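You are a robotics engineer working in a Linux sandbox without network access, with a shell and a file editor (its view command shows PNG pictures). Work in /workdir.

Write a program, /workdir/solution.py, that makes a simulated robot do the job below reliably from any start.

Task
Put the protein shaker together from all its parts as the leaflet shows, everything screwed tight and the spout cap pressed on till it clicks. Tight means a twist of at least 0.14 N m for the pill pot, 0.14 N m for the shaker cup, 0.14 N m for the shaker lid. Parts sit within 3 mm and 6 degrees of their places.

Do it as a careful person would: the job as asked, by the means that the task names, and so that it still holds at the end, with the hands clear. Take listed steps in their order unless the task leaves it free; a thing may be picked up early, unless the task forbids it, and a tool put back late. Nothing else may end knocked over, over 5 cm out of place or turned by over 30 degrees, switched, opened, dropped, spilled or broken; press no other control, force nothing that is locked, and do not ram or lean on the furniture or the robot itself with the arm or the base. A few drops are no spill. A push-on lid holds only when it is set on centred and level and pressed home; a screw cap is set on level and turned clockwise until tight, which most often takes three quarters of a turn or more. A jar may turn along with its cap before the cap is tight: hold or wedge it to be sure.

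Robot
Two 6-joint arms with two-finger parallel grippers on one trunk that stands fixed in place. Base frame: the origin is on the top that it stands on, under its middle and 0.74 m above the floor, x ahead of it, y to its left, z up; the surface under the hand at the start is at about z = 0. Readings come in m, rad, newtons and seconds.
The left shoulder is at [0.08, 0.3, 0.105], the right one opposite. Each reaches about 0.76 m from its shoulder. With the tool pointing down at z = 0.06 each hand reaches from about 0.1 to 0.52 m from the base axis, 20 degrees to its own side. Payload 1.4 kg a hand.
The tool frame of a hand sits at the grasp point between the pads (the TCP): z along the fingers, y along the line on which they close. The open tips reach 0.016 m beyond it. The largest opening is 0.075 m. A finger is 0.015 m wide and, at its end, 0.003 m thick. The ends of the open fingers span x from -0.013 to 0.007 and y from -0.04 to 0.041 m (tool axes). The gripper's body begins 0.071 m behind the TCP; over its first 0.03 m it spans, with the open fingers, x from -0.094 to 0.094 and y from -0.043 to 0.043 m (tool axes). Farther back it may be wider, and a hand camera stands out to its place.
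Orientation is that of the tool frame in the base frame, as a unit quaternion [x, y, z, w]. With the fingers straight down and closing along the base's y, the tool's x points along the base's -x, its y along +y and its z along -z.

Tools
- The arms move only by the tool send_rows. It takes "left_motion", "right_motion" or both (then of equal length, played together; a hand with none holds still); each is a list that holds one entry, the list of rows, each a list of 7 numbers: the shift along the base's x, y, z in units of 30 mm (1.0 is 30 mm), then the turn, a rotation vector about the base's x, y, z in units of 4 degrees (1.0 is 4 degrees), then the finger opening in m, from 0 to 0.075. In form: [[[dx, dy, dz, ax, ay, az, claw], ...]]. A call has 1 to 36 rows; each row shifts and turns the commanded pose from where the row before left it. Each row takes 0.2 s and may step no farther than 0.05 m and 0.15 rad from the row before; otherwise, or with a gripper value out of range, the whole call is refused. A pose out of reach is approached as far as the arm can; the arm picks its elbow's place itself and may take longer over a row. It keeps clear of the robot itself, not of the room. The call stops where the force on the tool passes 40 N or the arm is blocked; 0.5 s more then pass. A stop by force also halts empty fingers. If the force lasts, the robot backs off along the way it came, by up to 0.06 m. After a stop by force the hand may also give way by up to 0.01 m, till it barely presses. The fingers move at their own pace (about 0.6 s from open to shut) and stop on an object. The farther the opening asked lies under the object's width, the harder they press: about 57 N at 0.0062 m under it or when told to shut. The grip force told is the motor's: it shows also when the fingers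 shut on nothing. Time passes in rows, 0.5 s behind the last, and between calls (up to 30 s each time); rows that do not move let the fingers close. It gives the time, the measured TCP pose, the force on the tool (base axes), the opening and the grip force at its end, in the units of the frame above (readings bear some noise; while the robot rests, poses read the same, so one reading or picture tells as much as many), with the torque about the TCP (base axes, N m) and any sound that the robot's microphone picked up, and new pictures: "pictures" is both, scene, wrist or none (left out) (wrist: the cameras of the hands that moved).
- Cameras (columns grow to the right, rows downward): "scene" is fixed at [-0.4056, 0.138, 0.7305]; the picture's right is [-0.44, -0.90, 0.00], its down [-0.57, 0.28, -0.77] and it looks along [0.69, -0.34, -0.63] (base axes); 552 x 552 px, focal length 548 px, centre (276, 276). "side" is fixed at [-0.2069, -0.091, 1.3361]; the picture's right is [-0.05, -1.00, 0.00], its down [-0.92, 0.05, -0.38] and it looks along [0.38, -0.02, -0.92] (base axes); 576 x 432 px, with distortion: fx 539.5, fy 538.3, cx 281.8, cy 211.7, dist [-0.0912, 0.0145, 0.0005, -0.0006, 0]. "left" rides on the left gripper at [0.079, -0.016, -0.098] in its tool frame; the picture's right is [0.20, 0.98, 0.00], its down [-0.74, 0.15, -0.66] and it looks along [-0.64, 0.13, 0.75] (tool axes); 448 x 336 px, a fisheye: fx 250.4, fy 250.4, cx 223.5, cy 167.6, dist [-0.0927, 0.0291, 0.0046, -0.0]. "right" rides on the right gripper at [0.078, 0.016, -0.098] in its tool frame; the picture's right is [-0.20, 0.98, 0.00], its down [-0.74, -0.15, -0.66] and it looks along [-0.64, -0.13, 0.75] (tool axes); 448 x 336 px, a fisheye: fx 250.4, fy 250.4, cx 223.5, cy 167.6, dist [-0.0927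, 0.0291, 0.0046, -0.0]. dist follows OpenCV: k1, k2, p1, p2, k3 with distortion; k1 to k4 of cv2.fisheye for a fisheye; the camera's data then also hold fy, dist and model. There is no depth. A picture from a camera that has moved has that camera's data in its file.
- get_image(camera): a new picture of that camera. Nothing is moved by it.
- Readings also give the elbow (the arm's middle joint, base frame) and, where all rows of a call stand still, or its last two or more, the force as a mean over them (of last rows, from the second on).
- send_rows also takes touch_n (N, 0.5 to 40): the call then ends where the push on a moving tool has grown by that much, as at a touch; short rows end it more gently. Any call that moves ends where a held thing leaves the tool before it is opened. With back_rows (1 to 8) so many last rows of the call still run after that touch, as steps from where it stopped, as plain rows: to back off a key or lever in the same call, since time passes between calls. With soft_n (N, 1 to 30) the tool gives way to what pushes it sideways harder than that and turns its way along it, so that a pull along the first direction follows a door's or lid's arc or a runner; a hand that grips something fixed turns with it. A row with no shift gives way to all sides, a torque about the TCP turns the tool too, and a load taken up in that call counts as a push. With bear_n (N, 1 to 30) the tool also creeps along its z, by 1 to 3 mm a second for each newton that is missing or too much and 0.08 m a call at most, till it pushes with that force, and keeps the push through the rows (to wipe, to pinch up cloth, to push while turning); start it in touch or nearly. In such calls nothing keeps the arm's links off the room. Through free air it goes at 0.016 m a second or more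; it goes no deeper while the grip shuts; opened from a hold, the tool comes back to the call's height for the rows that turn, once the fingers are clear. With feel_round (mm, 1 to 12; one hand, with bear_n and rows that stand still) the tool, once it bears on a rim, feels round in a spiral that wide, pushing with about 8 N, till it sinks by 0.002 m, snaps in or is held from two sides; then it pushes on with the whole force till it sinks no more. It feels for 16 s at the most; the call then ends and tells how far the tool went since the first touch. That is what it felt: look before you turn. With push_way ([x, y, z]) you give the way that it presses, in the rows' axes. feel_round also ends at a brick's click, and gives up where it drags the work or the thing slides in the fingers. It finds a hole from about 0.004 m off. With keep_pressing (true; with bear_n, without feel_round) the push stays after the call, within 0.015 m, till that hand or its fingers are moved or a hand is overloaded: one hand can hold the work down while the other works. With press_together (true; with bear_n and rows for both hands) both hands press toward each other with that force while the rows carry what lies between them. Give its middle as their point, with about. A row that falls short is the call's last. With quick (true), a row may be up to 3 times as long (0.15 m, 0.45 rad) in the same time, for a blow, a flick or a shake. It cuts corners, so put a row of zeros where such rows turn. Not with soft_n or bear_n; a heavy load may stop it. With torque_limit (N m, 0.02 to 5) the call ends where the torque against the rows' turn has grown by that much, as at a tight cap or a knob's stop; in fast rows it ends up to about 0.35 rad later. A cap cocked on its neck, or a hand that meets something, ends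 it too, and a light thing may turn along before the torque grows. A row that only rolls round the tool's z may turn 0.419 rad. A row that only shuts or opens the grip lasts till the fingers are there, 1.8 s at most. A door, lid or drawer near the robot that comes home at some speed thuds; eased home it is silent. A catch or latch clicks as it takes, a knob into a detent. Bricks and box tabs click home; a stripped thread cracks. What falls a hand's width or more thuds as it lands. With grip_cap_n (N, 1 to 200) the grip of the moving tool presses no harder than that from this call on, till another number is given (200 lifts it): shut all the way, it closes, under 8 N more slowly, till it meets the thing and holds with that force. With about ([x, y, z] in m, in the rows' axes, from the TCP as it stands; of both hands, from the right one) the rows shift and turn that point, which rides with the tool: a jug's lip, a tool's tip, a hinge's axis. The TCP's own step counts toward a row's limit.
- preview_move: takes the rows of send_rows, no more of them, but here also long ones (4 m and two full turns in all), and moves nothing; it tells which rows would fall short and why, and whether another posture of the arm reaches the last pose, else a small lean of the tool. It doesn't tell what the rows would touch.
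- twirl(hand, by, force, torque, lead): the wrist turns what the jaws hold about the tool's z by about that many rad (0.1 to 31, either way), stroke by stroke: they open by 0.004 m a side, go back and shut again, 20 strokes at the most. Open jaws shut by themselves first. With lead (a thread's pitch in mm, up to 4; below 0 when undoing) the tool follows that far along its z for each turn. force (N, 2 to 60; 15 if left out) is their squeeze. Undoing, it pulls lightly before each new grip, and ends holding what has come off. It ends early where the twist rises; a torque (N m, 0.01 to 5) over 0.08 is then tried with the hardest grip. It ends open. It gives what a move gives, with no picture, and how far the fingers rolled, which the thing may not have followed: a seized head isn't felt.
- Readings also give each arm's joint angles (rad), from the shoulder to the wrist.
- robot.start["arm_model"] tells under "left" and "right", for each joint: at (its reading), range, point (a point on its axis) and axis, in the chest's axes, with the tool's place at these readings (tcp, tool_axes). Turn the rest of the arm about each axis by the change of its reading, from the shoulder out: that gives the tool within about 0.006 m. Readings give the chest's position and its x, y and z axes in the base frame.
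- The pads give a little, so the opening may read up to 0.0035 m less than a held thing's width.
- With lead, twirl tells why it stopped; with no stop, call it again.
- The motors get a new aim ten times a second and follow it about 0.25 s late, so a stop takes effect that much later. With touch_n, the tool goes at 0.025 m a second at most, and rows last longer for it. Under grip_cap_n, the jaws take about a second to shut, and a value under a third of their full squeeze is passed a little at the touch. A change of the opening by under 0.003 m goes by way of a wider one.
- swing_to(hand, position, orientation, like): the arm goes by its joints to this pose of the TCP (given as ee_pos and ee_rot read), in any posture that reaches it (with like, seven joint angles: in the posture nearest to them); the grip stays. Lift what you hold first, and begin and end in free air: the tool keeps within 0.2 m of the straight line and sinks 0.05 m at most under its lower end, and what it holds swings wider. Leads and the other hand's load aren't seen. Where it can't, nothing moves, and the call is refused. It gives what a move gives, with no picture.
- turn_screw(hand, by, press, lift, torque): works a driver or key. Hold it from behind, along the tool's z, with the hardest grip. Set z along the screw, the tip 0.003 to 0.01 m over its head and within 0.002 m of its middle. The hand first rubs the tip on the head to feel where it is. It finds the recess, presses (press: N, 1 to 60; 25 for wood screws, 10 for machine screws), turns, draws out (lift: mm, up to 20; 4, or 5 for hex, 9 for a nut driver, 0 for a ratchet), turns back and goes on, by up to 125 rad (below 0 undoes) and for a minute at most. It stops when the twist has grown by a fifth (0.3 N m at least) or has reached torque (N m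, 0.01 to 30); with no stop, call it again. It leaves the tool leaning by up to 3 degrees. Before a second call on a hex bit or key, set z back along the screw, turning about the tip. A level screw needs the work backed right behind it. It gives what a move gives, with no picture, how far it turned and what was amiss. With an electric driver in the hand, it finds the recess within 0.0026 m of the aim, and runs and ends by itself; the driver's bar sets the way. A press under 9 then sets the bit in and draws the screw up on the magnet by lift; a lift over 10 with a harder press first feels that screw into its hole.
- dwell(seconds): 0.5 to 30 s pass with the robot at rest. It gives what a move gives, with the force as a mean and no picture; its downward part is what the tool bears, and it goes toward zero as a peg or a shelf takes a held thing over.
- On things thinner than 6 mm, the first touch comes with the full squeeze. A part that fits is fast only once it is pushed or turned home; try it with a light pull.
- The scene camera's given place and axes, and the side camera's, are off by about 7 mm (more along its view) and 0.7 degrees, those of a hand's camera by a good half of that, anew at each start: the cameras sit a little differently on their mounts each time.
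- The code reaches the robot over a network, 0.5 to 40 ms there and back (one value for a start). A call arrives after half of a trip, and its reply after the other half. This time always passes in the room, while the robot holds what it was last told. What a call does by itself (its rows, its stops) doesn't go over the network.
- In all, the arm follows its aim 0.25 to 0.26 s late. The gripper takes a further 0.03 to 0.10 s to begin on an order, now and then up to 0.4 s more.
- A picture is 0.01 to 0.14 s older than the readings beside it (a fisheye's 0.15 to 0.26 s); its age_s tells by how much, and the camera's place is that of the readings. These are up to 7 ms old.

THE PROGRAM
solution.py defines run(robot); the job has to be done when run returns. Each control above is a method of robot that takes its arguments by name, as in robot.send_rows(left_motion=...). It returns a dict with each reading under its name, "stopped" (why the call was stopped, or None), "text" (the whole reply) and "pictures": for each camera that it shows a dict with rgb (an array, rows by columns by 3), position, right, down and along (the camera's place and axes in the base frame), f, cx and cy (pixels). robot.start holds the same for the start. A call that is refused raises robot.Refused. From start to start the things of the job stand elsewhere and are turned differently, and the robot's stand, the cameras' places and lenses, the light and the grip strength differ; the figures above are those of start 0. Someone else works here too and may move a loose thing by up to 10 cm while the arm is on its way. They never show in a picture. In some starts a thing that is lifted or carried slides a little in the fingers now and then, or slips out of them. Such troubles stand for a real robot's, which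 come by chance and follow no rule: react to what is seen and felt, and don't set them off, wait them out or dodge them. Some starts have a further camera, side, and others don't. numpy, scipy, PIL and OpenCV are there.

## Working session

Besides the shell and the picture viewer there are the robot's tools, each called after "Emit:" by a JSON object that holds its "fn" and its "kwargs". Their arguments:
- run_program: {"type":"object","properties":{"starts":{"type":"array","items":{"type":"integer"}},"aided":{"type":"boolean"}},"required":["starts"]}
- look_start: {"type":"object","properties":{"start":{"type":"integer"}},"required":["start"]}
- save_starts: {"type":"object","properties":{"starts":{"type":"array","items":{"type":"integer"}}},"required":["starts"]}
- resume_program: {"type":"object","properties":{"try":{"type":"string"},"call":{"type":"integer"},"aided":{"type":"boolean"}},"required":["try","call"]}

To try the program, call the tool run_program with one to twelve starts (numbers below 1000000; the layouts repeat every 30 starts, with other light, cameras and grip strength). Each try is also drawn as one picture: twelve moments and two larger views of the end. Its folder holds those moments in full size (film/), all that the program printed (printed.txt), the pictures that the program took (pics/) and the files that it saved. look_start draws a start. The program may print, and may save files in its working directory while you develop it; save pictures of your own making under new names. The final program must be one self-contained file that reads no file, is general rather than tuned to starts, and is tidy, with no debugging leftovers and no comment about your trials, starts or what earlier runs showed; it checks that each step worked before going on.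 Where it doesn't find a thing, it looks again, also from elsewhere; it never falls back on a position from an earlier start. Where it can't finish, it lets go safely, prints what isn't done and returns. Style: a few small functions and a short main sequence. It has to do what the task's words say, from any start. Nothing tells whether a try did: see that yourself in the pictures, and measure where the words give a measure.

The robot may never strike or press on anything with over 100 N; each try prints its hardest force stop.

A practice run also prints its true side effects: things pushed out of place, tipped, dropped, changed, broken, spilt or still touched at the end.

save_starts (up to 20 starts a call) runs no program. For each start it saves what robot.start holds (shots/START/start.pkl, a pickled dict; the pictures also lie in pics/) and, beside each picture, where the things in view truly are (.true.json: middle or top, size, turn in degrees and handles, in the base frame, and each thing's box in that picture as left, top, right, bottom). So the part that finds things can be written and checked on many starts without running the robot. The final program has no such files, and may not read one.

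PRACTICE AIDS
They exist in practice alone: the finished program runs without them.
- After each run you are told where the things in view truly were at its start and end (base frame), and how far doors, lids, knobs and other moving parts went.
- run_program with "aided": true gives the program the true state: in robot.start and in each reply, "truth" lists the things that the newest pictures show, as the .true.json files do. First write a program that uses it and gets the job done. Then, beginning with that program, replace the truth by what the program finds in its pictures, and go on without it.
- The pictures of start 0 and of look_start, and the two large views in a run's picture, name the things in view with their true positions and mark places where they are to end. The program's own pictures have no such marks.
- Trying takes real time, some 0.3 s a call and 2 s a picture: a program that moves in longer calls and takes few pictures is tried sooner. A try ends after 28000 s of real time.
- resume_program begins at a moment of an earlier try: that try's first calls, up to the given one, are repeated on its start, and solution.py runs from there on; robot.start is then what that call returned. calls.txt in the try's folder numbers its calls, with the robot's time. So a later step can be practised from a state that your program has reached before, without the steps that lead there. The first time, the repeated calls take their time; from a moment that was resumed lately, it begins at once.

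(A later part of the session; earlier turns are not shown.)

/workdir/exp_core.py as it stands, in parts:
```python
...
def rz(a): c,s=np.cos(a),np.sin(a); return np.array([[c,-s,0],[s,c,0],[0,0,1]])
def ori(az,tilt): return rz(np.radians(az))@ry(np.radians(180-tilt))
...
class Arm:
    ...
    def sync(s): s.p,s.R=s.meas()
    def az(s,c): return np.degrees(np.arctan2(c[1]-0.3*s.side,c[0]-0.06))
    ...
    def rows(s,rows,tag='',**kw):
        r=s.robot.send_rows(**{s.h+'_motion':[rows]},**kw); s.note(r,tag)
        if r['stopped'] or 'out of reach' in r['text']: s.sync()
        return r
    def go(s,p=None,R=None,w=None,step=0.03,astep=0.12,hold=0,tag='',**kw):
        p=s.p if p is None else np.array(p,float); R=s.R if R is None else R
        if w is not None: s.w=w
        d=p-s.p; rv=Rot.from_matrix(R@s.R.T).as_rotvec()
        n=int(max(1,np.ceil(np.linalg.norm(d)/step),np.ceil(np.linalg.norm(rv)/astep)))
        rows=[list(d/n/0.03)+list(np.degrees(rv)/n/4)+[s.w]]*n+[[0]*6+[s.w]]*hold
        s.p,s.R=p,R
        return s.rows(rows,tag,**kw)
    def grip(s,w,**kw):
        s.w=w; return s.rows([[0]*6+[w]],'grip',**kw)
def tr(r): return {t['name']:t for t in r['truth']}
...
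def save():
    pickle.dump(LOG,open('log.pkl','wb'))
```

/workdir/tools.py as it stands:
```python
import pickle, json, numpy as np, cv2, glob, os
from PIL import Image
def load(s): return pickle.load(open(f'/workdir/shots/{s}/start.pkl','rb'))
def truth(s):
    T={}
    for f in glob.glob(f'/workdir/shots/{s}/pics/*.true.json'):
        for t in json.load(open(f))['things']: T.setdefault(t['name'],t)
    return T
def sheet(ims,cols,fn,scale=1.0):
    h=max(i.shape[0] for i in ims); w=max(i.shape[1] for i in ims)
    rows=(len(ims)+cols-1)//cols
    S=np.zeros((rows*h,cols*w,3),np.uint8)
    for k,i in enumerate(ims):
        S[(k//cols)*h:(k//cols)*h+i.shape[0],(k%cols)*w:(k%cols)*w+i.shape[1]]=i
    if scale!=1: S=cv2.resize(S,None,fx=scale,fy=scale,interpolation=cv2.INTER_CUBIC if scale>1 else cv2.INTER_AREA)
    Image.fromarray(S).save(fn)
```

Emit:
{"fn": "resume_program", "kwargs": {"try": "004_start4", "call": 18, "aided": true}}

```text
start 4: the program ran to its end; ended at 46 s after 16 calls; force stops 0; side effects: none; picture: runs/006_start4/film.png
truly, at the start (base frame, m): powder pot middle [0.359, -0.123, 0.025], turned -166.0 degrees; powder scoop middle [0.441, -0.208, 0.022], turned 38.0 degrees; pill divider middle [0.087, -0.089, 0.012], turned 60.0 degrees; carry loop middle [0.513, -0.154, 0.004], turned -172.0 degrees; mixing grid middle [0.276, -0.175, 0.01], turned -145.0 degrees; pill pot middle [0.292, -0.041, 0.019], turned 173.0 degrees; shaker cup middle [0.252, -0.427, 0.081], turned -76.0 degrees; shaker lid middle [0.405, -0.288, 0.016], turned -116.0 degrees; spout cap middle [0.185, -0.096, 0.01], turned 129.0 degrees; red day pod middle [0.544, -0.482, 0.014], turned -41.0 degrees; green day pod middle [0.602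, -0.424, 0.014], turned -48.0 degrees; blue day pod middle [0.66, -0.366, 0.014], turned -39.0 degrees; leaflet middle [0.522, 0.083, 0.133], turned -45.0 degrees; yellow day pod middle [0.593, -0.531, 0.014], turned -43.0 degrees; purple day pod middle [0.651, -0.473, 0.014], turned -47.0 degrees; pink day pod middle [0.709, -0.415, 0.014], turned -42.0 degrees
truly, at the end (base frame, m): powder pot middle [0.352, -0.123, 0.025], turned 169.0 degrees; powder scoop middle [0.441, -0.208, 0.022], turned 38.0 degrees; pill divider middle [0.087, -0.089, 0.012], turned 60.0 degrees; carry loop middle [0.513, -0.154, 0.004], turned -172.0 degrees; mixing grid middle [0.276, -0.175, 0.01], turned -145.0 degrees; pill pot middle [0.352, -0.123, 0.061], turned -110.0 degrees; shaker cup middle [0.252, -0.427, 0.081], turned -76.0 degrees; shaker lid middle [0.405, -0.288, 0.016], turned -116.0 degrees; spout cap middle [0.185, -0.096, 0.01], turned 129.0 degrees; leaflet middle [0.522, 0.083, 0.133], turned -45.0 degrees; green day pod middle [0.602, -0.424, 0.014], turned -48.0 degrees; blue day pod middle [0.66, -0.366, 0.014], turned -39.0 degrees; red day pod middle [0.544, -0.482, 0.014], turned -41.0 degrees
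063 [0.044, 0.082] 0
#3 turn t23.9 p [ 0.3579 -0.1201  0.0601] e [ 0.2  2.3 -4.3] [0.4 0.2 0.6] F [3.8, 1.0, 3.4] [-0.07, 0.06, 0.07] w 0.0573 5.4
      pot [0.355, -0.121, 0.024] -174.0 0 rel 227.0 0.062 [0.043, 0.082] 0
#4 turn t24.8 p [ 0.3581 -0.1205  0.0599] e [ 0.4  1.9 -4.5] [0.6 0.2 0.4] F [0.5, -0.1, 1.9] [-0.02, 0.02, -0.01] w 0.0573 6.3
      pot [0.355, -0.121, 0.025] -180.0 0 rel 220.0 0.062 [0.043, 0.082] 0
#5  t25.5 p [ 0.3579 -0.1205  0.0632] e [ 0.2  1.9 -6.2] [0.5 0.4 0.4] F [-0.7, 0.1, -2.5] [0.05, -0.01, 0.06] w 0.0573 5.8
#6 grip t26.4 p [ 0.3584 -0.121   0.0631] e [ 0.7  1.4 -6.3] [0.  0.1 0.1] F [1.1, 0.5, -0.9] [0.0, 0.01, 0.01] w 0.075 0.1
#7  t29.1 p [ 0.3579 -0.1212  0.0634] e [ 0.2  1.2 -6. ] [-0.3  0.2 -0.4] F [3.8, 3.2, 0.4] [-0.03, 0.03, -0.03] w 0.075 0.1
#8 grip t30.6 p [ 0.3576 -0.1205  0.0636] e [-0.1  1.9 -5.8] [-0.3  0.2 -0.2] F [-2.0, -2.2, 0.9] [-0.04, 0.02, 0.0] w 0.057 56.6
      pot [0.361, -0.122, 0.025] 180.0 0 rel 220.0 0.063 [0.044, 0.082] 0
#9 turn t32.7 p [ 0.3568 -0.1239  0.0623] e [-0.9 -1.5 -7.1] [-1.2 -0.4  0.7] F [0.3, 0.8, 11.4] [0.15, 0.17, 0.05] w 0.057 56.7
      pot [0.359, -0.126, 0.025] 170.0 1 rel 206.0 0.063 [0.043, 0.083] 1
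#10 turn t34.8 p [ 0.3566 -0.1246  0.0621] e [-1.1 -2.2 -7.3] [-0.8  0.2  1. ] F [2.5, 0.0, 15.1] [0.05, 0.17, 0.03] w 0.057 56.5
      pot [0.357, -0.128, 0.025] 165.0 1 rel 186.0 0.062 [0.043, 0.082] 1
#11 turn t37.0 p [ 0.3566 -0.1247  0.0609] e [-1.1 -2.3 -8.5] [-0.8  0.   0.6] F [2.9, -2.5, 20.6] [0.06, 0.24, 0.06] w 0.057 56.5
      pot [0.356, -0.128, 0.025] 164.0 1 rel 162.0 0.062 [0.043, 0.082] 1
#12 turn t39.1 p [ 0.3571 -0.1259  0.0612] e [-0.6 -3.5 -8.2] [-0.6 -0.   0.8] F [4.7, -3.4, 18.8] [-0.02, 0.23, 0.09] w 0.057 56.5
      pot [0.356, -0.128, 0.025] 163.0 1 rel 138.0 0.062 [0.042, 0.082] 1
#13 turn t41.2 p [ 0.3538 -0.1256  0.0557] e [ -3.9  -3.2 -13.7] [-0.4  0.8  0.4] F [4.6, -4.4, 29.0] [-0.31, 0.25, 0.07] w 0.057 57.0
      pot [0.353, -0.126, 0.024] 166.0 0 rel 110.0 0.061 [0.042, 0.081] 0
#14 turn t43.5 p [ 0.3524 -0.1253  0.0548] e [ -5.3  -2.9 -14.6] [-0.2  1.1 -0. ] F [0.6, -5.3, 31.5] [-0.54, 0.45, 0.06] w 0.057 56.6
      pot [0.352, -0.123, 0.024] 169.0 1 rel 81.0 0.061 [0.042, 0.081] 1
#15 grip t44.4 p [ 0.3572 -0.1214  0.044 ] e [ -0.5   1.  -25.4] [ 0.2  0.2 -0.2] F [-0.6, -0.3, 1.5] [-0.01, 0.07, 0.02] w 0.075 0.0
#16  t45.5 p [ 0.3578 -0.1202  0.101 ] e [  0.1   2.2 -28.4] [ 0.2  0.2 -0.3] F [0.2, 0.3, -2.5] [0.03, -0.04, 0.02] w 0.075 0.1
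```

```bash
cd /workdir; tail -4 runs/006_start4/calls.txt; cat > e.py <<'E'
def run(robot):
    A=Arm(robot,'right'); T=tr(robot.start)
    N=('powder pot','pill pot')
    def sh(r):
        T=tr(r); a,b=T[N[0]],T[N[1]]
        print('      pot',a['centre'],a['yaw'],a['tilt'],'rel',(b['yaw']-a['yaw'])%360,b['centre'][2],b['foot_top_z'],b['tilt']); return T
    R0=ori(A.az([0.358,-0.123])+80,0)
    for F in (12,20,28):
        A.go([A.p[0],A.p[1],0.07],R0,w=0.075,astep=0.14)
        T=sh(A.go(pictures='wrist'))
        c=np.array(T[N[1]]['centre']); A.go([c[0]-0.003,c[1]+0.001,0.069])
        sh(A.grip(0.0,pictures='wrist'))
        for k in range(6):
            sh(A.go(R=rz(np.radians(-27))@A.R,pictures='wrist',tag='turn',bear_n=F,astep=0.1))
        A.sync()
        A.rows([[0,0,F/2400/0.03,0,0,0,0]])
        A.grip(0.075); A.sync()
    A.go(A.p+[0,0,0.06],pictures='wrist')
    save()
E
cat exp_core.py e.py > solution.py
```

```text
31 41.2 s send_rows
32 43.5 s send_rows
33 44.4 s send_rows
34 45.5 s send_rows
```

Emit:
{"fn": "resume_program", "kwargs": {"try": "006_start4", "call": 34, "aided": true}}

```text
start 4: the program ran to its end; ended at 103 s after 37 calls; force stops 0; side effects: none; picture: runs/007_start4/film.png
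truly, at the start (base frame, m): powder pot middle [0.359, -0.123, 0.025], turned -166.0 degrees; powder scoop middle [0.441, -0.208, 0.022], turned 38.0 degrees; pill divider middle [0.087, -0.089, 0.012], turned 60.0 degrees; carry loop middle [0.513, -0.154, 0.004], turned -172.0 degrees; mixing grid middle [0.276, -0.175, 0.01], turned -145.0 degrees; pill pot middle [0.292, -0.041, 0.019], turned 173.0 degrees; shaker cup middle [0.252, -0.427, 0.081], turned -76.0 degrees; shaker lid middle [0.405, -0.288, 0.016], turned -116.0 degrees; spout cap middle [0.185, -0.096, 0.01], turned 129.0 degrees; red day pod middle [0.544, -0.482, 0.014], turned -41.0 degrees; green day pod middle [0.602, -0.424, 0.014], turned -48.0 degrees; blue day pod middle [0.66, -0.366, 0.014], turned -39.0 degrees; leaflet middle [0.522, 0.083, 0.133], turned -45.0 degrees; yellow day pod middle [0.593, -0.531, 0.014], turned -43.0 degrees; purple day pod middle [0.651, -0.473, 0.014], turned -47.0 degrees; pink day pod middle [0.709, -0.415, 0.014], turned -42.0 degrees
truly, at the end (base frame, m): powder pot middle [0.307, -0.16, 0.025], turned -27.0 degrees; powder scoop middle [0.441, -0.208, 0.022], turned 38.0 degrees; pill divider middle [0.087, -0.089, 0.012], turned 60.0 degrees; carry loop middle [0.513, -0.154, 0.004], turned -172.0 degrees; mixing grid middle [0.24, -0.088, 0.01], turned -146.0 degrees; pill pot middle [0.307, -0.16, 0.059], turned -175.0 degrees; shaker cup middle [0.252, -0.427, 0.081], turned -76.0 degrees; shaker lid middle [0.405, -0.288, 0.016], turned -116.0 degrees; spout cap middle [0.185, -0.096, 0.01], turned 129.0 degrees; leaflet middle [0.522, 0.083, 0.133], turned -45.0 degrees; green day pod middle [0.602, -0.424, 0.014], turned -48.0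 degrees; red day pod middle [0.544, -0.482, 0.014], turned -41.0 degrees; blue day pod middle [0.66, -0.366, 0.014], turned -39.0 degrees
.0689] e [3.2 1.  1.4] [-0.3 -0.4 -0.7] F [-4.2, -1.9, 2.1] [0.02, 0.04, 0.05] w 0.0561 56.9
#24 grip t83.3 p [ 0.342  -0.1308  0.0681] e [7.4 0.9 0.6] [-0.6 -1.6 -0.7] F [-2.1, -1.2, 0.3] [0.01, 0.05, 0.03] w 0.075 0.0
#25  t88.0 p [ 0.3445 -0.1301  0.0681] e [ 2.5  0.7 -1.9] [ 0.3  0.5 -0.5] F [3.9, 2.2, 0.3] [0.0, 0.0, -0.01] w 0.075 0.1
#26  t88.8 p [ 0.3443 -0.1303  0.0679] e [ 2.3  0.5 -2.1] [ 0.3  0.6 -0.5] F [1.9, 2.0, 0.7] [0.03, 0.04, 0.01] w 0.075 0.2
      pot [0.335, -0.171, 0.025] 123.0 0 rel 216.0 0.059 [0.04, 0.078] 0
#27  t89.7 p [ 0.3333 -0.1698  0.0667] e [ 1.3  0.2 -2.3] [ 0.3  0.6 -0.4] F [3.2, 2.4, 0.6] [-0.03, 0.03, -0.02] w 0.075 0.0
#28 grip t91.1 p [ 0.3323 -0.1703  0.066 ] e [ 0.3 -0.3 -3. ] [ 0.2  0.5 -0.4] F [-1.2, -0.4, -0.1] [-0.04, 0.01, -0.03] w 0.0554 57.0
      pot [0.34, -0.178, 0.025] 136.0 0 rel 215.0 0.06 [0.04, 0.079] 0
#29 turn t92.6 p [ 0.3317 -0.1793  0.0627] e [-0.3 -9.3 -6.3] [-2.1 -0.5  1. ] F [-0.6, 2.6, 26.0] [0.04, 0.49, 0.09] w 0.0553 56.2
      pot [0.337, -0.19, 0.025] 113.0 2 rel 213.0 0.06 [0.04, 0.08] 2
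#30 turn t94.2 p [ 0.3286 -0.1882  0.0627] e [ -3.4 -18.2  -6.3] [-4.3  0.3  1.9] F [3.3, 0.7, 29.3] [-0.02, 0.58, 0.1] w 0.0552 55.8
      pot [0.329, -0.201, 0.026] 88.0 3 rel 212.0 0.06 [0.039, 0.081] 3
#31 turn t95.7 p [ 0.3209 -0.1932  0.063 ] e [-11.1 -23.2  -6. ] [-5.5  1.8  2.5] F [2.7, -2.3, 32.3] [0.25, 0.5, 0.08] w 0.0552 55.8
      pot [0.316, -0.206, 0.026] 61.0 4 rel 212.0 0.061 [0.039, 0.083] 4
#32 turn t97.2 p [ 0.3115 -0.1933  0.0639] e [-20.5 -23.3  -5.1] [-5.3  4.1  2.7] F [3.2, -5.3, 33.0] [0.29, 0.28, 0.09] w 0.0552 55.6
      pot [0.301, -0.202, 0.027] 34.0 5 rel 212.0 0.061 [0.039, 0.084] 5
#33 turn t98.8 p [ 0.3025 -0.1859  0.0649] e [-29.5 -15.9  -4.1] [-3.   6.2  2.3] F [-1.9, -4.4, 20.5] [0.19, -0.09, 0.09] w 0.0552 55.2
      pot [0.287, -0.188, 0.027] 7.0 5 rel 212.0 0.061 [0.039, 0.084] 5
#34 turn t100.4 p [ 0.2982 -0.1746  0.0646] e [-33.8  -4.6  -4.4] [0.2 7.8 2.3] F [-2.6, -4.2, 21.3] [0.13, -0.07, 0.11] w 0.0551 55.4
      pot [0.283, -0.168, 0.027] -20.0 5 rel 212.0 0.061 [0.039, 0.084] 5
#35  t101.1 p [ 0.3193 -0.1688  0.0661] e [21.1  5.8  1.5] [ 0.7 -4.6 -1.5] F [-4.1, -1.8, 4.7] [0.15, 0.24, 0.07] w 0.0551 54.8
#36 grip t102.0 p [ 0.3319 -0.1699  0.0634] e [33.7  4.7 -1.2] [-0.2 -7.9 -2.1] F [0.5, -1.0, 1.0] [0.03, 0.04, 0.06] w 0.075 0.0
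#37  t102.9 p [ 0.3332 -0.1699  0.1211] e [ 1.3  0.  -2.3] [-0.  -0.1 -0.1] F [0.6, -0.3, -1.1] [0.02, -0.01, 0.03] w 0.075 0.1
```

```bash
cd /workdir; grep -A1 turn runs/007_start4/printed.txt | grep -v '^--' | paste - - | sed -e 's/ w 0.*pot/ pot/' -e 's/ e \[[^]]*\]//' | cut -c1-200 | head -9
```

```text
#5 turn t55.0 p [ 0.3486 -0.1273  0.0671] [-0.5 -0.3  0.5] F [-2.1, -0.6, 10.3] [0.14, 0.18, 0.07] pot [0.352, -0.128, 0.025] 168.0 1 rel 62.0 0.061 [0.042, 0.081] 1
#6 turn t56.5 p [ 0.3486 -0.128   0.0669] [-0.7 -0.1  0.9] F [-1.1, -0.7, 13.5] [0.14, 0.23, 0.05] pot [0.351, -0.13, 0.025] 163.0 1 rel 41.0 0.061 [0.041, 0.081] 1
#7 turn t58.1 p [ 0.3486 -0.1281  0.0671] [-0.6 -0.3  0.7] F [-0.5, -1.1, 11.8] [0.09, 0.16, 0.06] pot [0.35, -0.132, 0.025] 160.0 2 rel 16.0 0.061 [0.041, 0.081] 2
#8 turn t59.7 p [ 0.3492 -0.1288  0.0674] [-0.3 -0.6  0.7] F [3.5, -0.3, 14.0] [-0.02, 0.14, 0.09] pot [0.349, -0.132, 0.025] 159.0 2 rel 350.0 0.061 [0.041, 0.081] 2
#9 turn t61.3 p [ 0.3462 -0.1284  0.0671] [-0.5 -0.   0.8] F [-0.6, -2.9, 9.0] [0.08, 0.08, 0.06] pot [0.344, -0.131, 0.025] 153.0 2 rel 329.0 0.061 [0.041, 0.081] 2
#10 turn t62.8 p [ 0.3435 -0.1281  0.0668] [-0.2  0.7  0.7] F [2.3, -2.3, 12.9] [0.04, 0.12, 0.05] pot [0.34, -0.128, 0.025] 147.0 1 rel 308.0 0.061 [0.041, 0.08] 1
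#17 turn t73.6 p [ 0.3434 -0.1339  0.0679] [-0.6 -0.5  1. ] F [-0.8, 1.7, 19.8] [0.11, 0.45, 0.07] pot [0.348, -0.138, 0.025] 151.0 1 rel 292.0 0.06 [0.041, 0.08] 2
#18 turn t75.3 p [ 0.3449 -0.1355  0.0683] [-0.8 -0.7  0.9] F [1.1, 1.3, 18.0] [0.13, 0.2, 0.04] pot [0.346, -0.141, 0.025] 145.0 2 rel 271.0 0.06 [0.04, 0.081] 2
#19 turn t76.9 p [ 0.345  -0.1365  0.0679] [-0.9 -0.6  1.3] F [4.1, 0.0, 19.9] [0.08, 0.21, 0.08] pot [0.344, -0.143, 0.025] 141.0 2 rel 248.0 0.06 [0.04, 0.081] 2
```

```bash
cd /workdir
mkdir -p src; cat > src/kin.py <<'E'
import numpy as np, cv2
from scipy.spatial.transform import Rotation as Rot
def rx(a): c,s=np.cos(a),np.sin(a); return np.array([[1,0,0],[0,c,-s],[0,s,c]])
def ry(a): c,s=np.cos(a),np.sin(a); return np.array([[c,0,s],[0,1,0],[-s,0,c]])
def rz(a): c,s=np.cos(a),np.sin(a); return np.array([[c,-s,0],[s,c,0],[0,0,1]])
def ori(az,tilt): return rz(np.radians(az))@ry(np.radians(180-tilt))
LO=np.array([-2.5,-1.536,0.3,-1.536,-1.536,-2.059]); HI=np.array([2.5,2.059,3.054,1.536,1.536,2.059])
def fk(q,side):
    R=rz(q[0]); p=np.array([0.06,0.3*side,0.1053])+R@[0.02,0,0]
    R=R@ry(q[1]); e=p+R@[0,0,0.264]
    R=R@ry(q[2]); w=e+R@[-0.06,0,0.245]
    R=R@ry(q[3]); W=w+R@[0,0,0.0738]
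    R=R@rx(q[4])@rz(q[5])
    return W+R@[0.044,0,0.1668],R
def ik(p,R,side,margin=0.03):
    W=p-R@[0.044,0,0.1668]-[0.06,0.3*side,0.1053]
    yaw=np.arctan2(W[1],W[0]); M=rz(-yaw)@R
    phi=np.arctan2(M[0,2],M[2,2]); phi+=2*np.pi*(phi<-1)
    r=np.hypot(W[0],W[1])-0.02-0.0738*np.sin(phi); z=W[2]-0.0738*np.cos(phi)
    c=(r*r+z*z-0.264**2-0.25224**2)/(2*0.264*0.25224)
    if abs(c)>=1: return None
    g=np.arccos(c); q1=np.arctan2(r,z)-np.arctan2(0.25224*np.sin(g),0.264+0.25224*c)
    q=np.array([yaw,q1,g+0.2402,phi-q1-g-0.2402,-np.arcsin(M[1,2]),np.arctan2(M[1,0],M[1,1])])
    return q if np.all(q>LO+margin) and np.all(q<HI-margin) else None
def joints(r,h):
    a=r[h+'_joint angles']; s=-1 if h=='left' else 1
    return np.array([s*a[0],a[1],a[3],a[4],s*(a[5]-np.pi/2),s*a[6]])
E
cat > exp_core.py <<'E'
import pickle, re
np.set_printoptions(precision=4,suppress=True,linewidth=200)
LOG=[]; QUIET=[False]
class Arm:
    def __init__(s,robot,h):
        s.robot=robot;s.h=h;s.r=robot.start;s.w=0.075 if s.r[h+'_grasp_force']<2 else 0.0;s.sync();s.side=1 if h=='left' else -1
    def meas(s): return np.array(s.r[s.h+'_ee_pos']),Rot.from_quat(s.r[s.h+'_ee_rot']).as_matrix()
    def sync(s): s.p,s.R=s.meas()
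    def az(s,c): return np.degrees(np.arctan2(c[1]-0.3*s.side,c[0]-0.06))
    def note(s,r,tag=''):
        s.r=r; r['tag']=tag; r['hand']=s.h; LOG.append(r); q,Q=s.meas(); h=s.h
        x=[l for l in r['text'].split('\n') if not l.startswith(('left_','right_','chest','time','right joints','left joints','truth'))]
        if x or not QUIET[0]: print(f"#{len(LOG)} {h[0]} {tag} p",q,'e',np.round((q-s.p)*1e3,1),np.round(np.degrees(Rot.from_matrix(Q@s.R.T).as_rotvec()),1),'F',r[h+'_force'],r[h+'_ft_torque'],'w',r[h+'_width'],r[h+'_grasp_force'],*x)
    def rows(s,rows,tag='',**kw):
        r=s.robot.send_rows(**{s.h+'_motion':[rows]},**kw); s.note(r,tag)
        if r['stopped'] or 'out of reach' in r['text']: s.sync()
        return r
    def path(s,poses,hold=0,tag='',**kw):
        rows=[]
        for p,R in poses:
            rows.append(list((p-s.p)/0.03)+list(np.degrees(Rot.from_matrix(R@s.R.T).as_rotvec())/4)+[s.w]); s.p,s.R=p,R
        rows+=[[0]*6+[s.w]]*hold
        while len(rows)>36: s.rows(rows[:30]); rows=rows[30:]
        return s.rows(rows,tag,**kw)
    def go(s,p=None,R=None,w=None,step=0.03,astep=0.12,**kw):
        p=s.p if p is None else np.array(p,float); R=s.R if R is None else R
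        if w is not None: s.w=w
        d=p-s.p; rv=Rot.from_matrix(R@s.R.T).as_rotvec()
        n=int(max(1,np.ceil(np.linalg.norm(d)/step),np.ceil(np.linalg.norm(rv)/astep)))
        return s.path([(s.p+d*k/n,Rot.from_rotvec(rv*k/n).as_matrix()@s.R) for k in range(1,n+1)],**kw)
    def jgo(s,p,R,w=None,**kw):
        if w is not None: s.w=w
        a=ik(s.p,s.R,s.side,-0.1); b=ik(np.array(p,float),R,s.side)
        if b is None: print('no ik',p); return None
        n=int(np.ceil(np.abs(b-a).sum()/0.12))+1
        while True:
            P=[fk(a+(b-a)*k/n,s.side) for k in range(n+1)]
            if max(np.linalg.norm(u[0]-v[0]) for u,v in zip(P,P[1:]))<0.04: break
            n+=1
        return s.path(P[1:],**kw)
    def grip(s,w,**kw):
        s.w=w; return s.rows([[0]*6+[w]],'grip',**kw)
def tr(r): return {t['name']:t for t in r['truth']}
def show(r,*names):
    T=tr(r); print('      ',' | '.join(f"{n} {T[n]['centre']} yaw {T[n]['yaw']} tilt {T[n]['tilt']} z {T[n]['foot_top_z']}" for n in names if n in T)); return T
def save():
    pickle.dump(LOG,open('log.pkl','wb'))
E
cat > e.py <<'E'
def run(robot):
    QUIET[0]=True
    A=Arm(robot,'right'); B=Arm(robot,'left'); T=tr(robot.start); robot.start['tag']='start'; LOG.append(robot.start)
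    def up():
        az=A.az(A.p); A.jgo([0.06+0.3*np.cos(np.radians(az)),-0.3+0.3*np.sin(np.radians(az)),0.24],ori(az,30))
    up()
    A.jgo([0.33,-0.17,0.2],ori(25,15),pictures='wrist',tag='open')
    for w in (0.05,0.025,0.0): A.go(w=w,hold=3,pictures='wrist',tag=f'w{w}')
    A.go(w=0.075,hold=2)
    for n in ['shaker lid','powder scoop','carry loop','powder pot','mixing grid','pill pot','spout cap','pill divider']:
        c=np.array(T[n]['centre']); top=T[n]['foot_top_z'][1]; az=A.az(c); u=np.array([np.cos(np.radians(az)),np.sin(np.radians(az)),0])
        t0=12 if n=='carry loop' else 0
        A.jgo([c[0],c[1],0.1],ori(az,t0+5))
        z=max(top+0.02,0.035)
        A.jgo(np.array([c[0],c[1],z+0.03])+0.03*u,ori(az,t0),pictures='wrist',tag=n,hold=1)
        A.jgo(np.array([c[0],c[1],z]),ori(az,t0),pictures='wrist',tag=n,hold=1)
        A.jgo(np.array([c[0],c[1],max(z,0.07)]),ori(az,30),pictures='wrist',tag=n,hold=1)
        A.jgo([c[0],c[1],0.1],ori(az,t0+5))
    up()
    c=np.array(T['shaker cup']['centre']); az=A.az(c); u=np.array([np.cos(np.radians(az)),np.sin(np.radians(az)),0])
    A.jgo(np.array([c[0],c[1],0.23]),ori(az,25))
    A.jgo(np.array([c[0],c[1],0.2])+0.02*u,ori(az,12),pictures='wrist',tag='shaker cup',hold=1)
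    A.jgo(np.array([c[0],c[1],0.19]),ori(az,25),pictures='wrist',tag='shaker cup',hold=1)
    A.jgo(np.array([c[0],c[1],0.19]),ori(az,45),pictures='wrist',tag='shaker cup',hold=1)
    A.jgo(np.array([c[0],c[1],0.25]),ori(az,30))
    up()
    A.jgo([0.28,-0.12,0.2],ori(40,30))
    B.jgo([0.22,0.2,0.25],ori(-32,30))
    B.jgo([0.2,0.08,0.2],ori(-58,30),pictures='both',tag='L')
    for w in (0.05,0.025,0.0): B.go(w=w,hold=3,pictures='wrist',tag=f'w{w}')
    B.jgo([0.2,0.03,0.18],ori(-60,60),w=0.075,pictures='both',tag='L')
    A.jgo([0.25,-0.1,0.2],ori(70,60),pictures='both',tag='RL')
    LOG[-1]['pictures'].update(robot.get_image(camera='left')['pictures'])
    print(list(robot.get_image(camera='side')))
    save()
E
cat src/kin.py exp_core.py e.py > solution.py
```

```text
(no output)
```

Emit:
{"fn": "run_program", "kwargs": {"starts": [4,34], "aided": true}}

```text
start 4: the program ran to its end; ended at 151 s after 61 calls; force stops 0; side effects: none; picture: runs/008_start4/film.png
truly, at the start (base frame, m): powder pot middle [0.359, -0.123, 0.025], turned -166.0 degrees; powder scoop middle [0.441, -0.208, 0.022], turned 38.0 degrees; pill divider middle [0.087, -0.089, 0.012], turned 60.0 degrees; carry loop middle [0.513, -0.154, 0.004], turned -172.0 degrees; mixing grid middle [0.276, -0.175, 0.01], turned -145.0 degrees; pill pot middle [0.292, -0.041, 0.019], turned 173.0 degrees; shaker cup middle [0.252, -0.427, 0.081], turned -76.0 degrees; shaker lid middle [0.405, -0.288, 0.016], turned -116.0 degrees; spout cap middle [0.185, -0.096, 0.01], turned 129.0 degrees; red day pod middle [0.544, -0.482, 0.014], turned -41.0 degrees; green day pod middle [0.602, -0.424, 0.014], turned -48.0 degrees; blue day pod middle [0.66, -0.366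, 0.014], turned -39.0 degrees; leaflet middle [0.522, 0.083, 0.133], turned -45.0 degrees; yellow day pod middle [0.593, -0.531, 0.014], turned -43.0 degrees; purple day pod middle [0.651, -0.473, 0.014], turned -47.0 degrees; pink day pod middle [0.709, -0.415, 0.014], turned -42.0 degrees
truly, at the end (base frame, m): powder pot middle [0.359, -0.123, 0.025], turned -166.0 degrees; powder scoop middle [0.441, -0.208, 0.022], turned 38.0 degrees; pill divider middle [0.087, -0.089, 0.012], turned 60.0 degrees; carry loop middle [0.513, -0.154, 0.004], turned -172.0 degrees; mixing grid middle [0.276, -0.175, 0.01], turned -145.0 degrees; pill pot middle [0.292, -0.041, 0.019], turned 173.0 degrees; shaker cup middle [0.252, -0.427, 0.081], turned -76.0 degrees; shaker lid middle [0.405, -0.288, 0.016], turned -116.0 degrees; spout cap middle [0.185, -0.096, 0.01], turned 129.0 degrees; leaflet middle [0.522, 0.083, 0.133], turned -45.0 degrees
no ik [ 0.4702 -0.201   0.093 ]
no ik [ 0.5416 -0.1448  0.065 ]
['stopped', 'text', 'taken', 'truth', 'pictures']

start 34: the program ran to its end; ended at 151 s after 61 calls; force stops 0; side effects: none; picture: runs/008_start34/film.png
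truly, at the start (base frame, m): powder pot middle [0.359, -0.123, 0.025], turned -166.0 degrees; powder scoop middle [0.441, -0.208, 0.022], turned 38.0 degrees; pill divider middle [0.087, -0.089, 0.012], turned 60.0 degrees; carry loop middle [0.513, -0.154, 0.004], turned -172.0 degrees; mixing grid middle [0.276, -0.175, 0.01], turned -145.0 degrees; pill pot middle [0.292, -0.041, 0.019], turned 173.0 degrees; shaker cup middle [0.252, -0.427, 0.081], turned -76.0 degrees; shaker lid middle [0.405, -0.288, 0.016], turned -116.0 degrees; spout cap middle [0.185, -0.096, 0.01], turned 129.0 degrees; red day pod middle [0.544, -0.482, 0.014], turned -41.0 degrees; green day pod middle [0.602, -0.424, 0.014], turned -48.0 degrees; blue day pod middle [0.66, -0.366, 0.014], turned -39.0 degrees; leaflet middle [0.522, 0.083, 0.133], turned -45.0 degrees; yellow day pod middle [0.593, -0.531, 0.014], turned -43.0 degrees; purple day pod middle [0.651, -0.473, 0.014], turned -47.0 degrees; pink day pod middle [0.709, -0.415, 0.014], turned -42.0 degrees
truly, at the end (base frame, m): powder pot middle [0.359, -0.123, 0.025], turned -166.0 degrees; powder scoop middle [0.441, -0.208, 0.022], turned 38.0 degrees; pill divider middle [0.087, -0.089, 0.012], turned 60.0 degrees; carry loop middle [0.513, -0.154, 0.004], turned -172.0 degrees; mixing grid middle [0.276, -0.175, 0.01], turned -145.0 degrees; pill pot middle [0.292, -0.041, 0.019], turned 173.0 degrees; shaker cup middle [0.252, -0.427, 0.081], turned -76.0 degrees; shaker lid middle [0.405, -0.288, 0.016], turned -116.0 degrees; spout cap middle [0.185, -0.096, 0.01], turned 129.0 degrees; leaflet middle [0.522, 0.083, 0.133], turned -45.0 degrees
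no ik [ 0.4702 -0.201   0.093 ]
no ik [ 0.5416 -0.1448  0.065 ]
['stopped', 'text', 'taken', 'truth', 'pictures']
```

```bash
cd /workdir; ls runs
```

```text
003_start0
004_start4
005_start4
006_start4
007_start4
008_start34
008_start4
```

```bash
cd /workdir; cat >> tools.py <<'E'
def log(run): return pickle.load(open(f'/workdir/runs/{run}/log.pkl','rb'))
def crop(im,c,h,s):
    M=np.array([[s,0,s*(h-c[0])],[0,s,s*(h-c[1])]],float)
    return cv2.warpAffine(im,M,(int(2*h*s),int(2*h*s)),flags=cv2.INTER_CUBIC)
def gam(im,g=0.7): return (255*(im/255.)**g).astype(np.uint8)
E
python3 -c "
from tools import *
L=log('008_start4'); ims=[]
for i,r in enumerate(L):
    if r.get('pictures') and 'right' in r['pictures'] and r['tag'] in ('shaker lid','powder scoop','carry loop','powder pot','mixing grid','pill pot','spout cap','pill divider','shaker cup'):
        t=[t for t in r['truth'] if t['name']==r['tag']]
        print(i,r['tag'],end='; ')
        p=r['pictures']['right']
        d=np.array(t[0]['centre'])+[0,0,0.05*(r['tag']=='shaker cup')]-p['position']; v=np.array([p['right']@d,p['down']@d,p['along']@d]); th=np.arctan2(np.hypot(*v[:2]),v[2])
        c=v[:2]/np.hypot(*v[:2])*th*250+[223,167]
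        ims.append(gam(crop(p['rgb'],c,64,2.5)))
sheet(ims,6,'v/a.png')
"
```

```text
8 shaker lid; 9 shaker lid; 10 shaker lid; 13 powder scoop; 14 powder scoop; 17 carry loop; 18 carry loop; 21 powder pot; 22 powder pot; 23 powder pot; 26 mixing grid; 27 mixing grid; 28 mixing grid; 31 pill pot; 32 pill pot; 33 pill pot; 36 spout cap; 37 spout cap; 38 spout cap; 41 pill divider; 42 pill divider; 43 pill divider; 47 shaker cup; 48 shaker cup; 49 shaker cup; 
```

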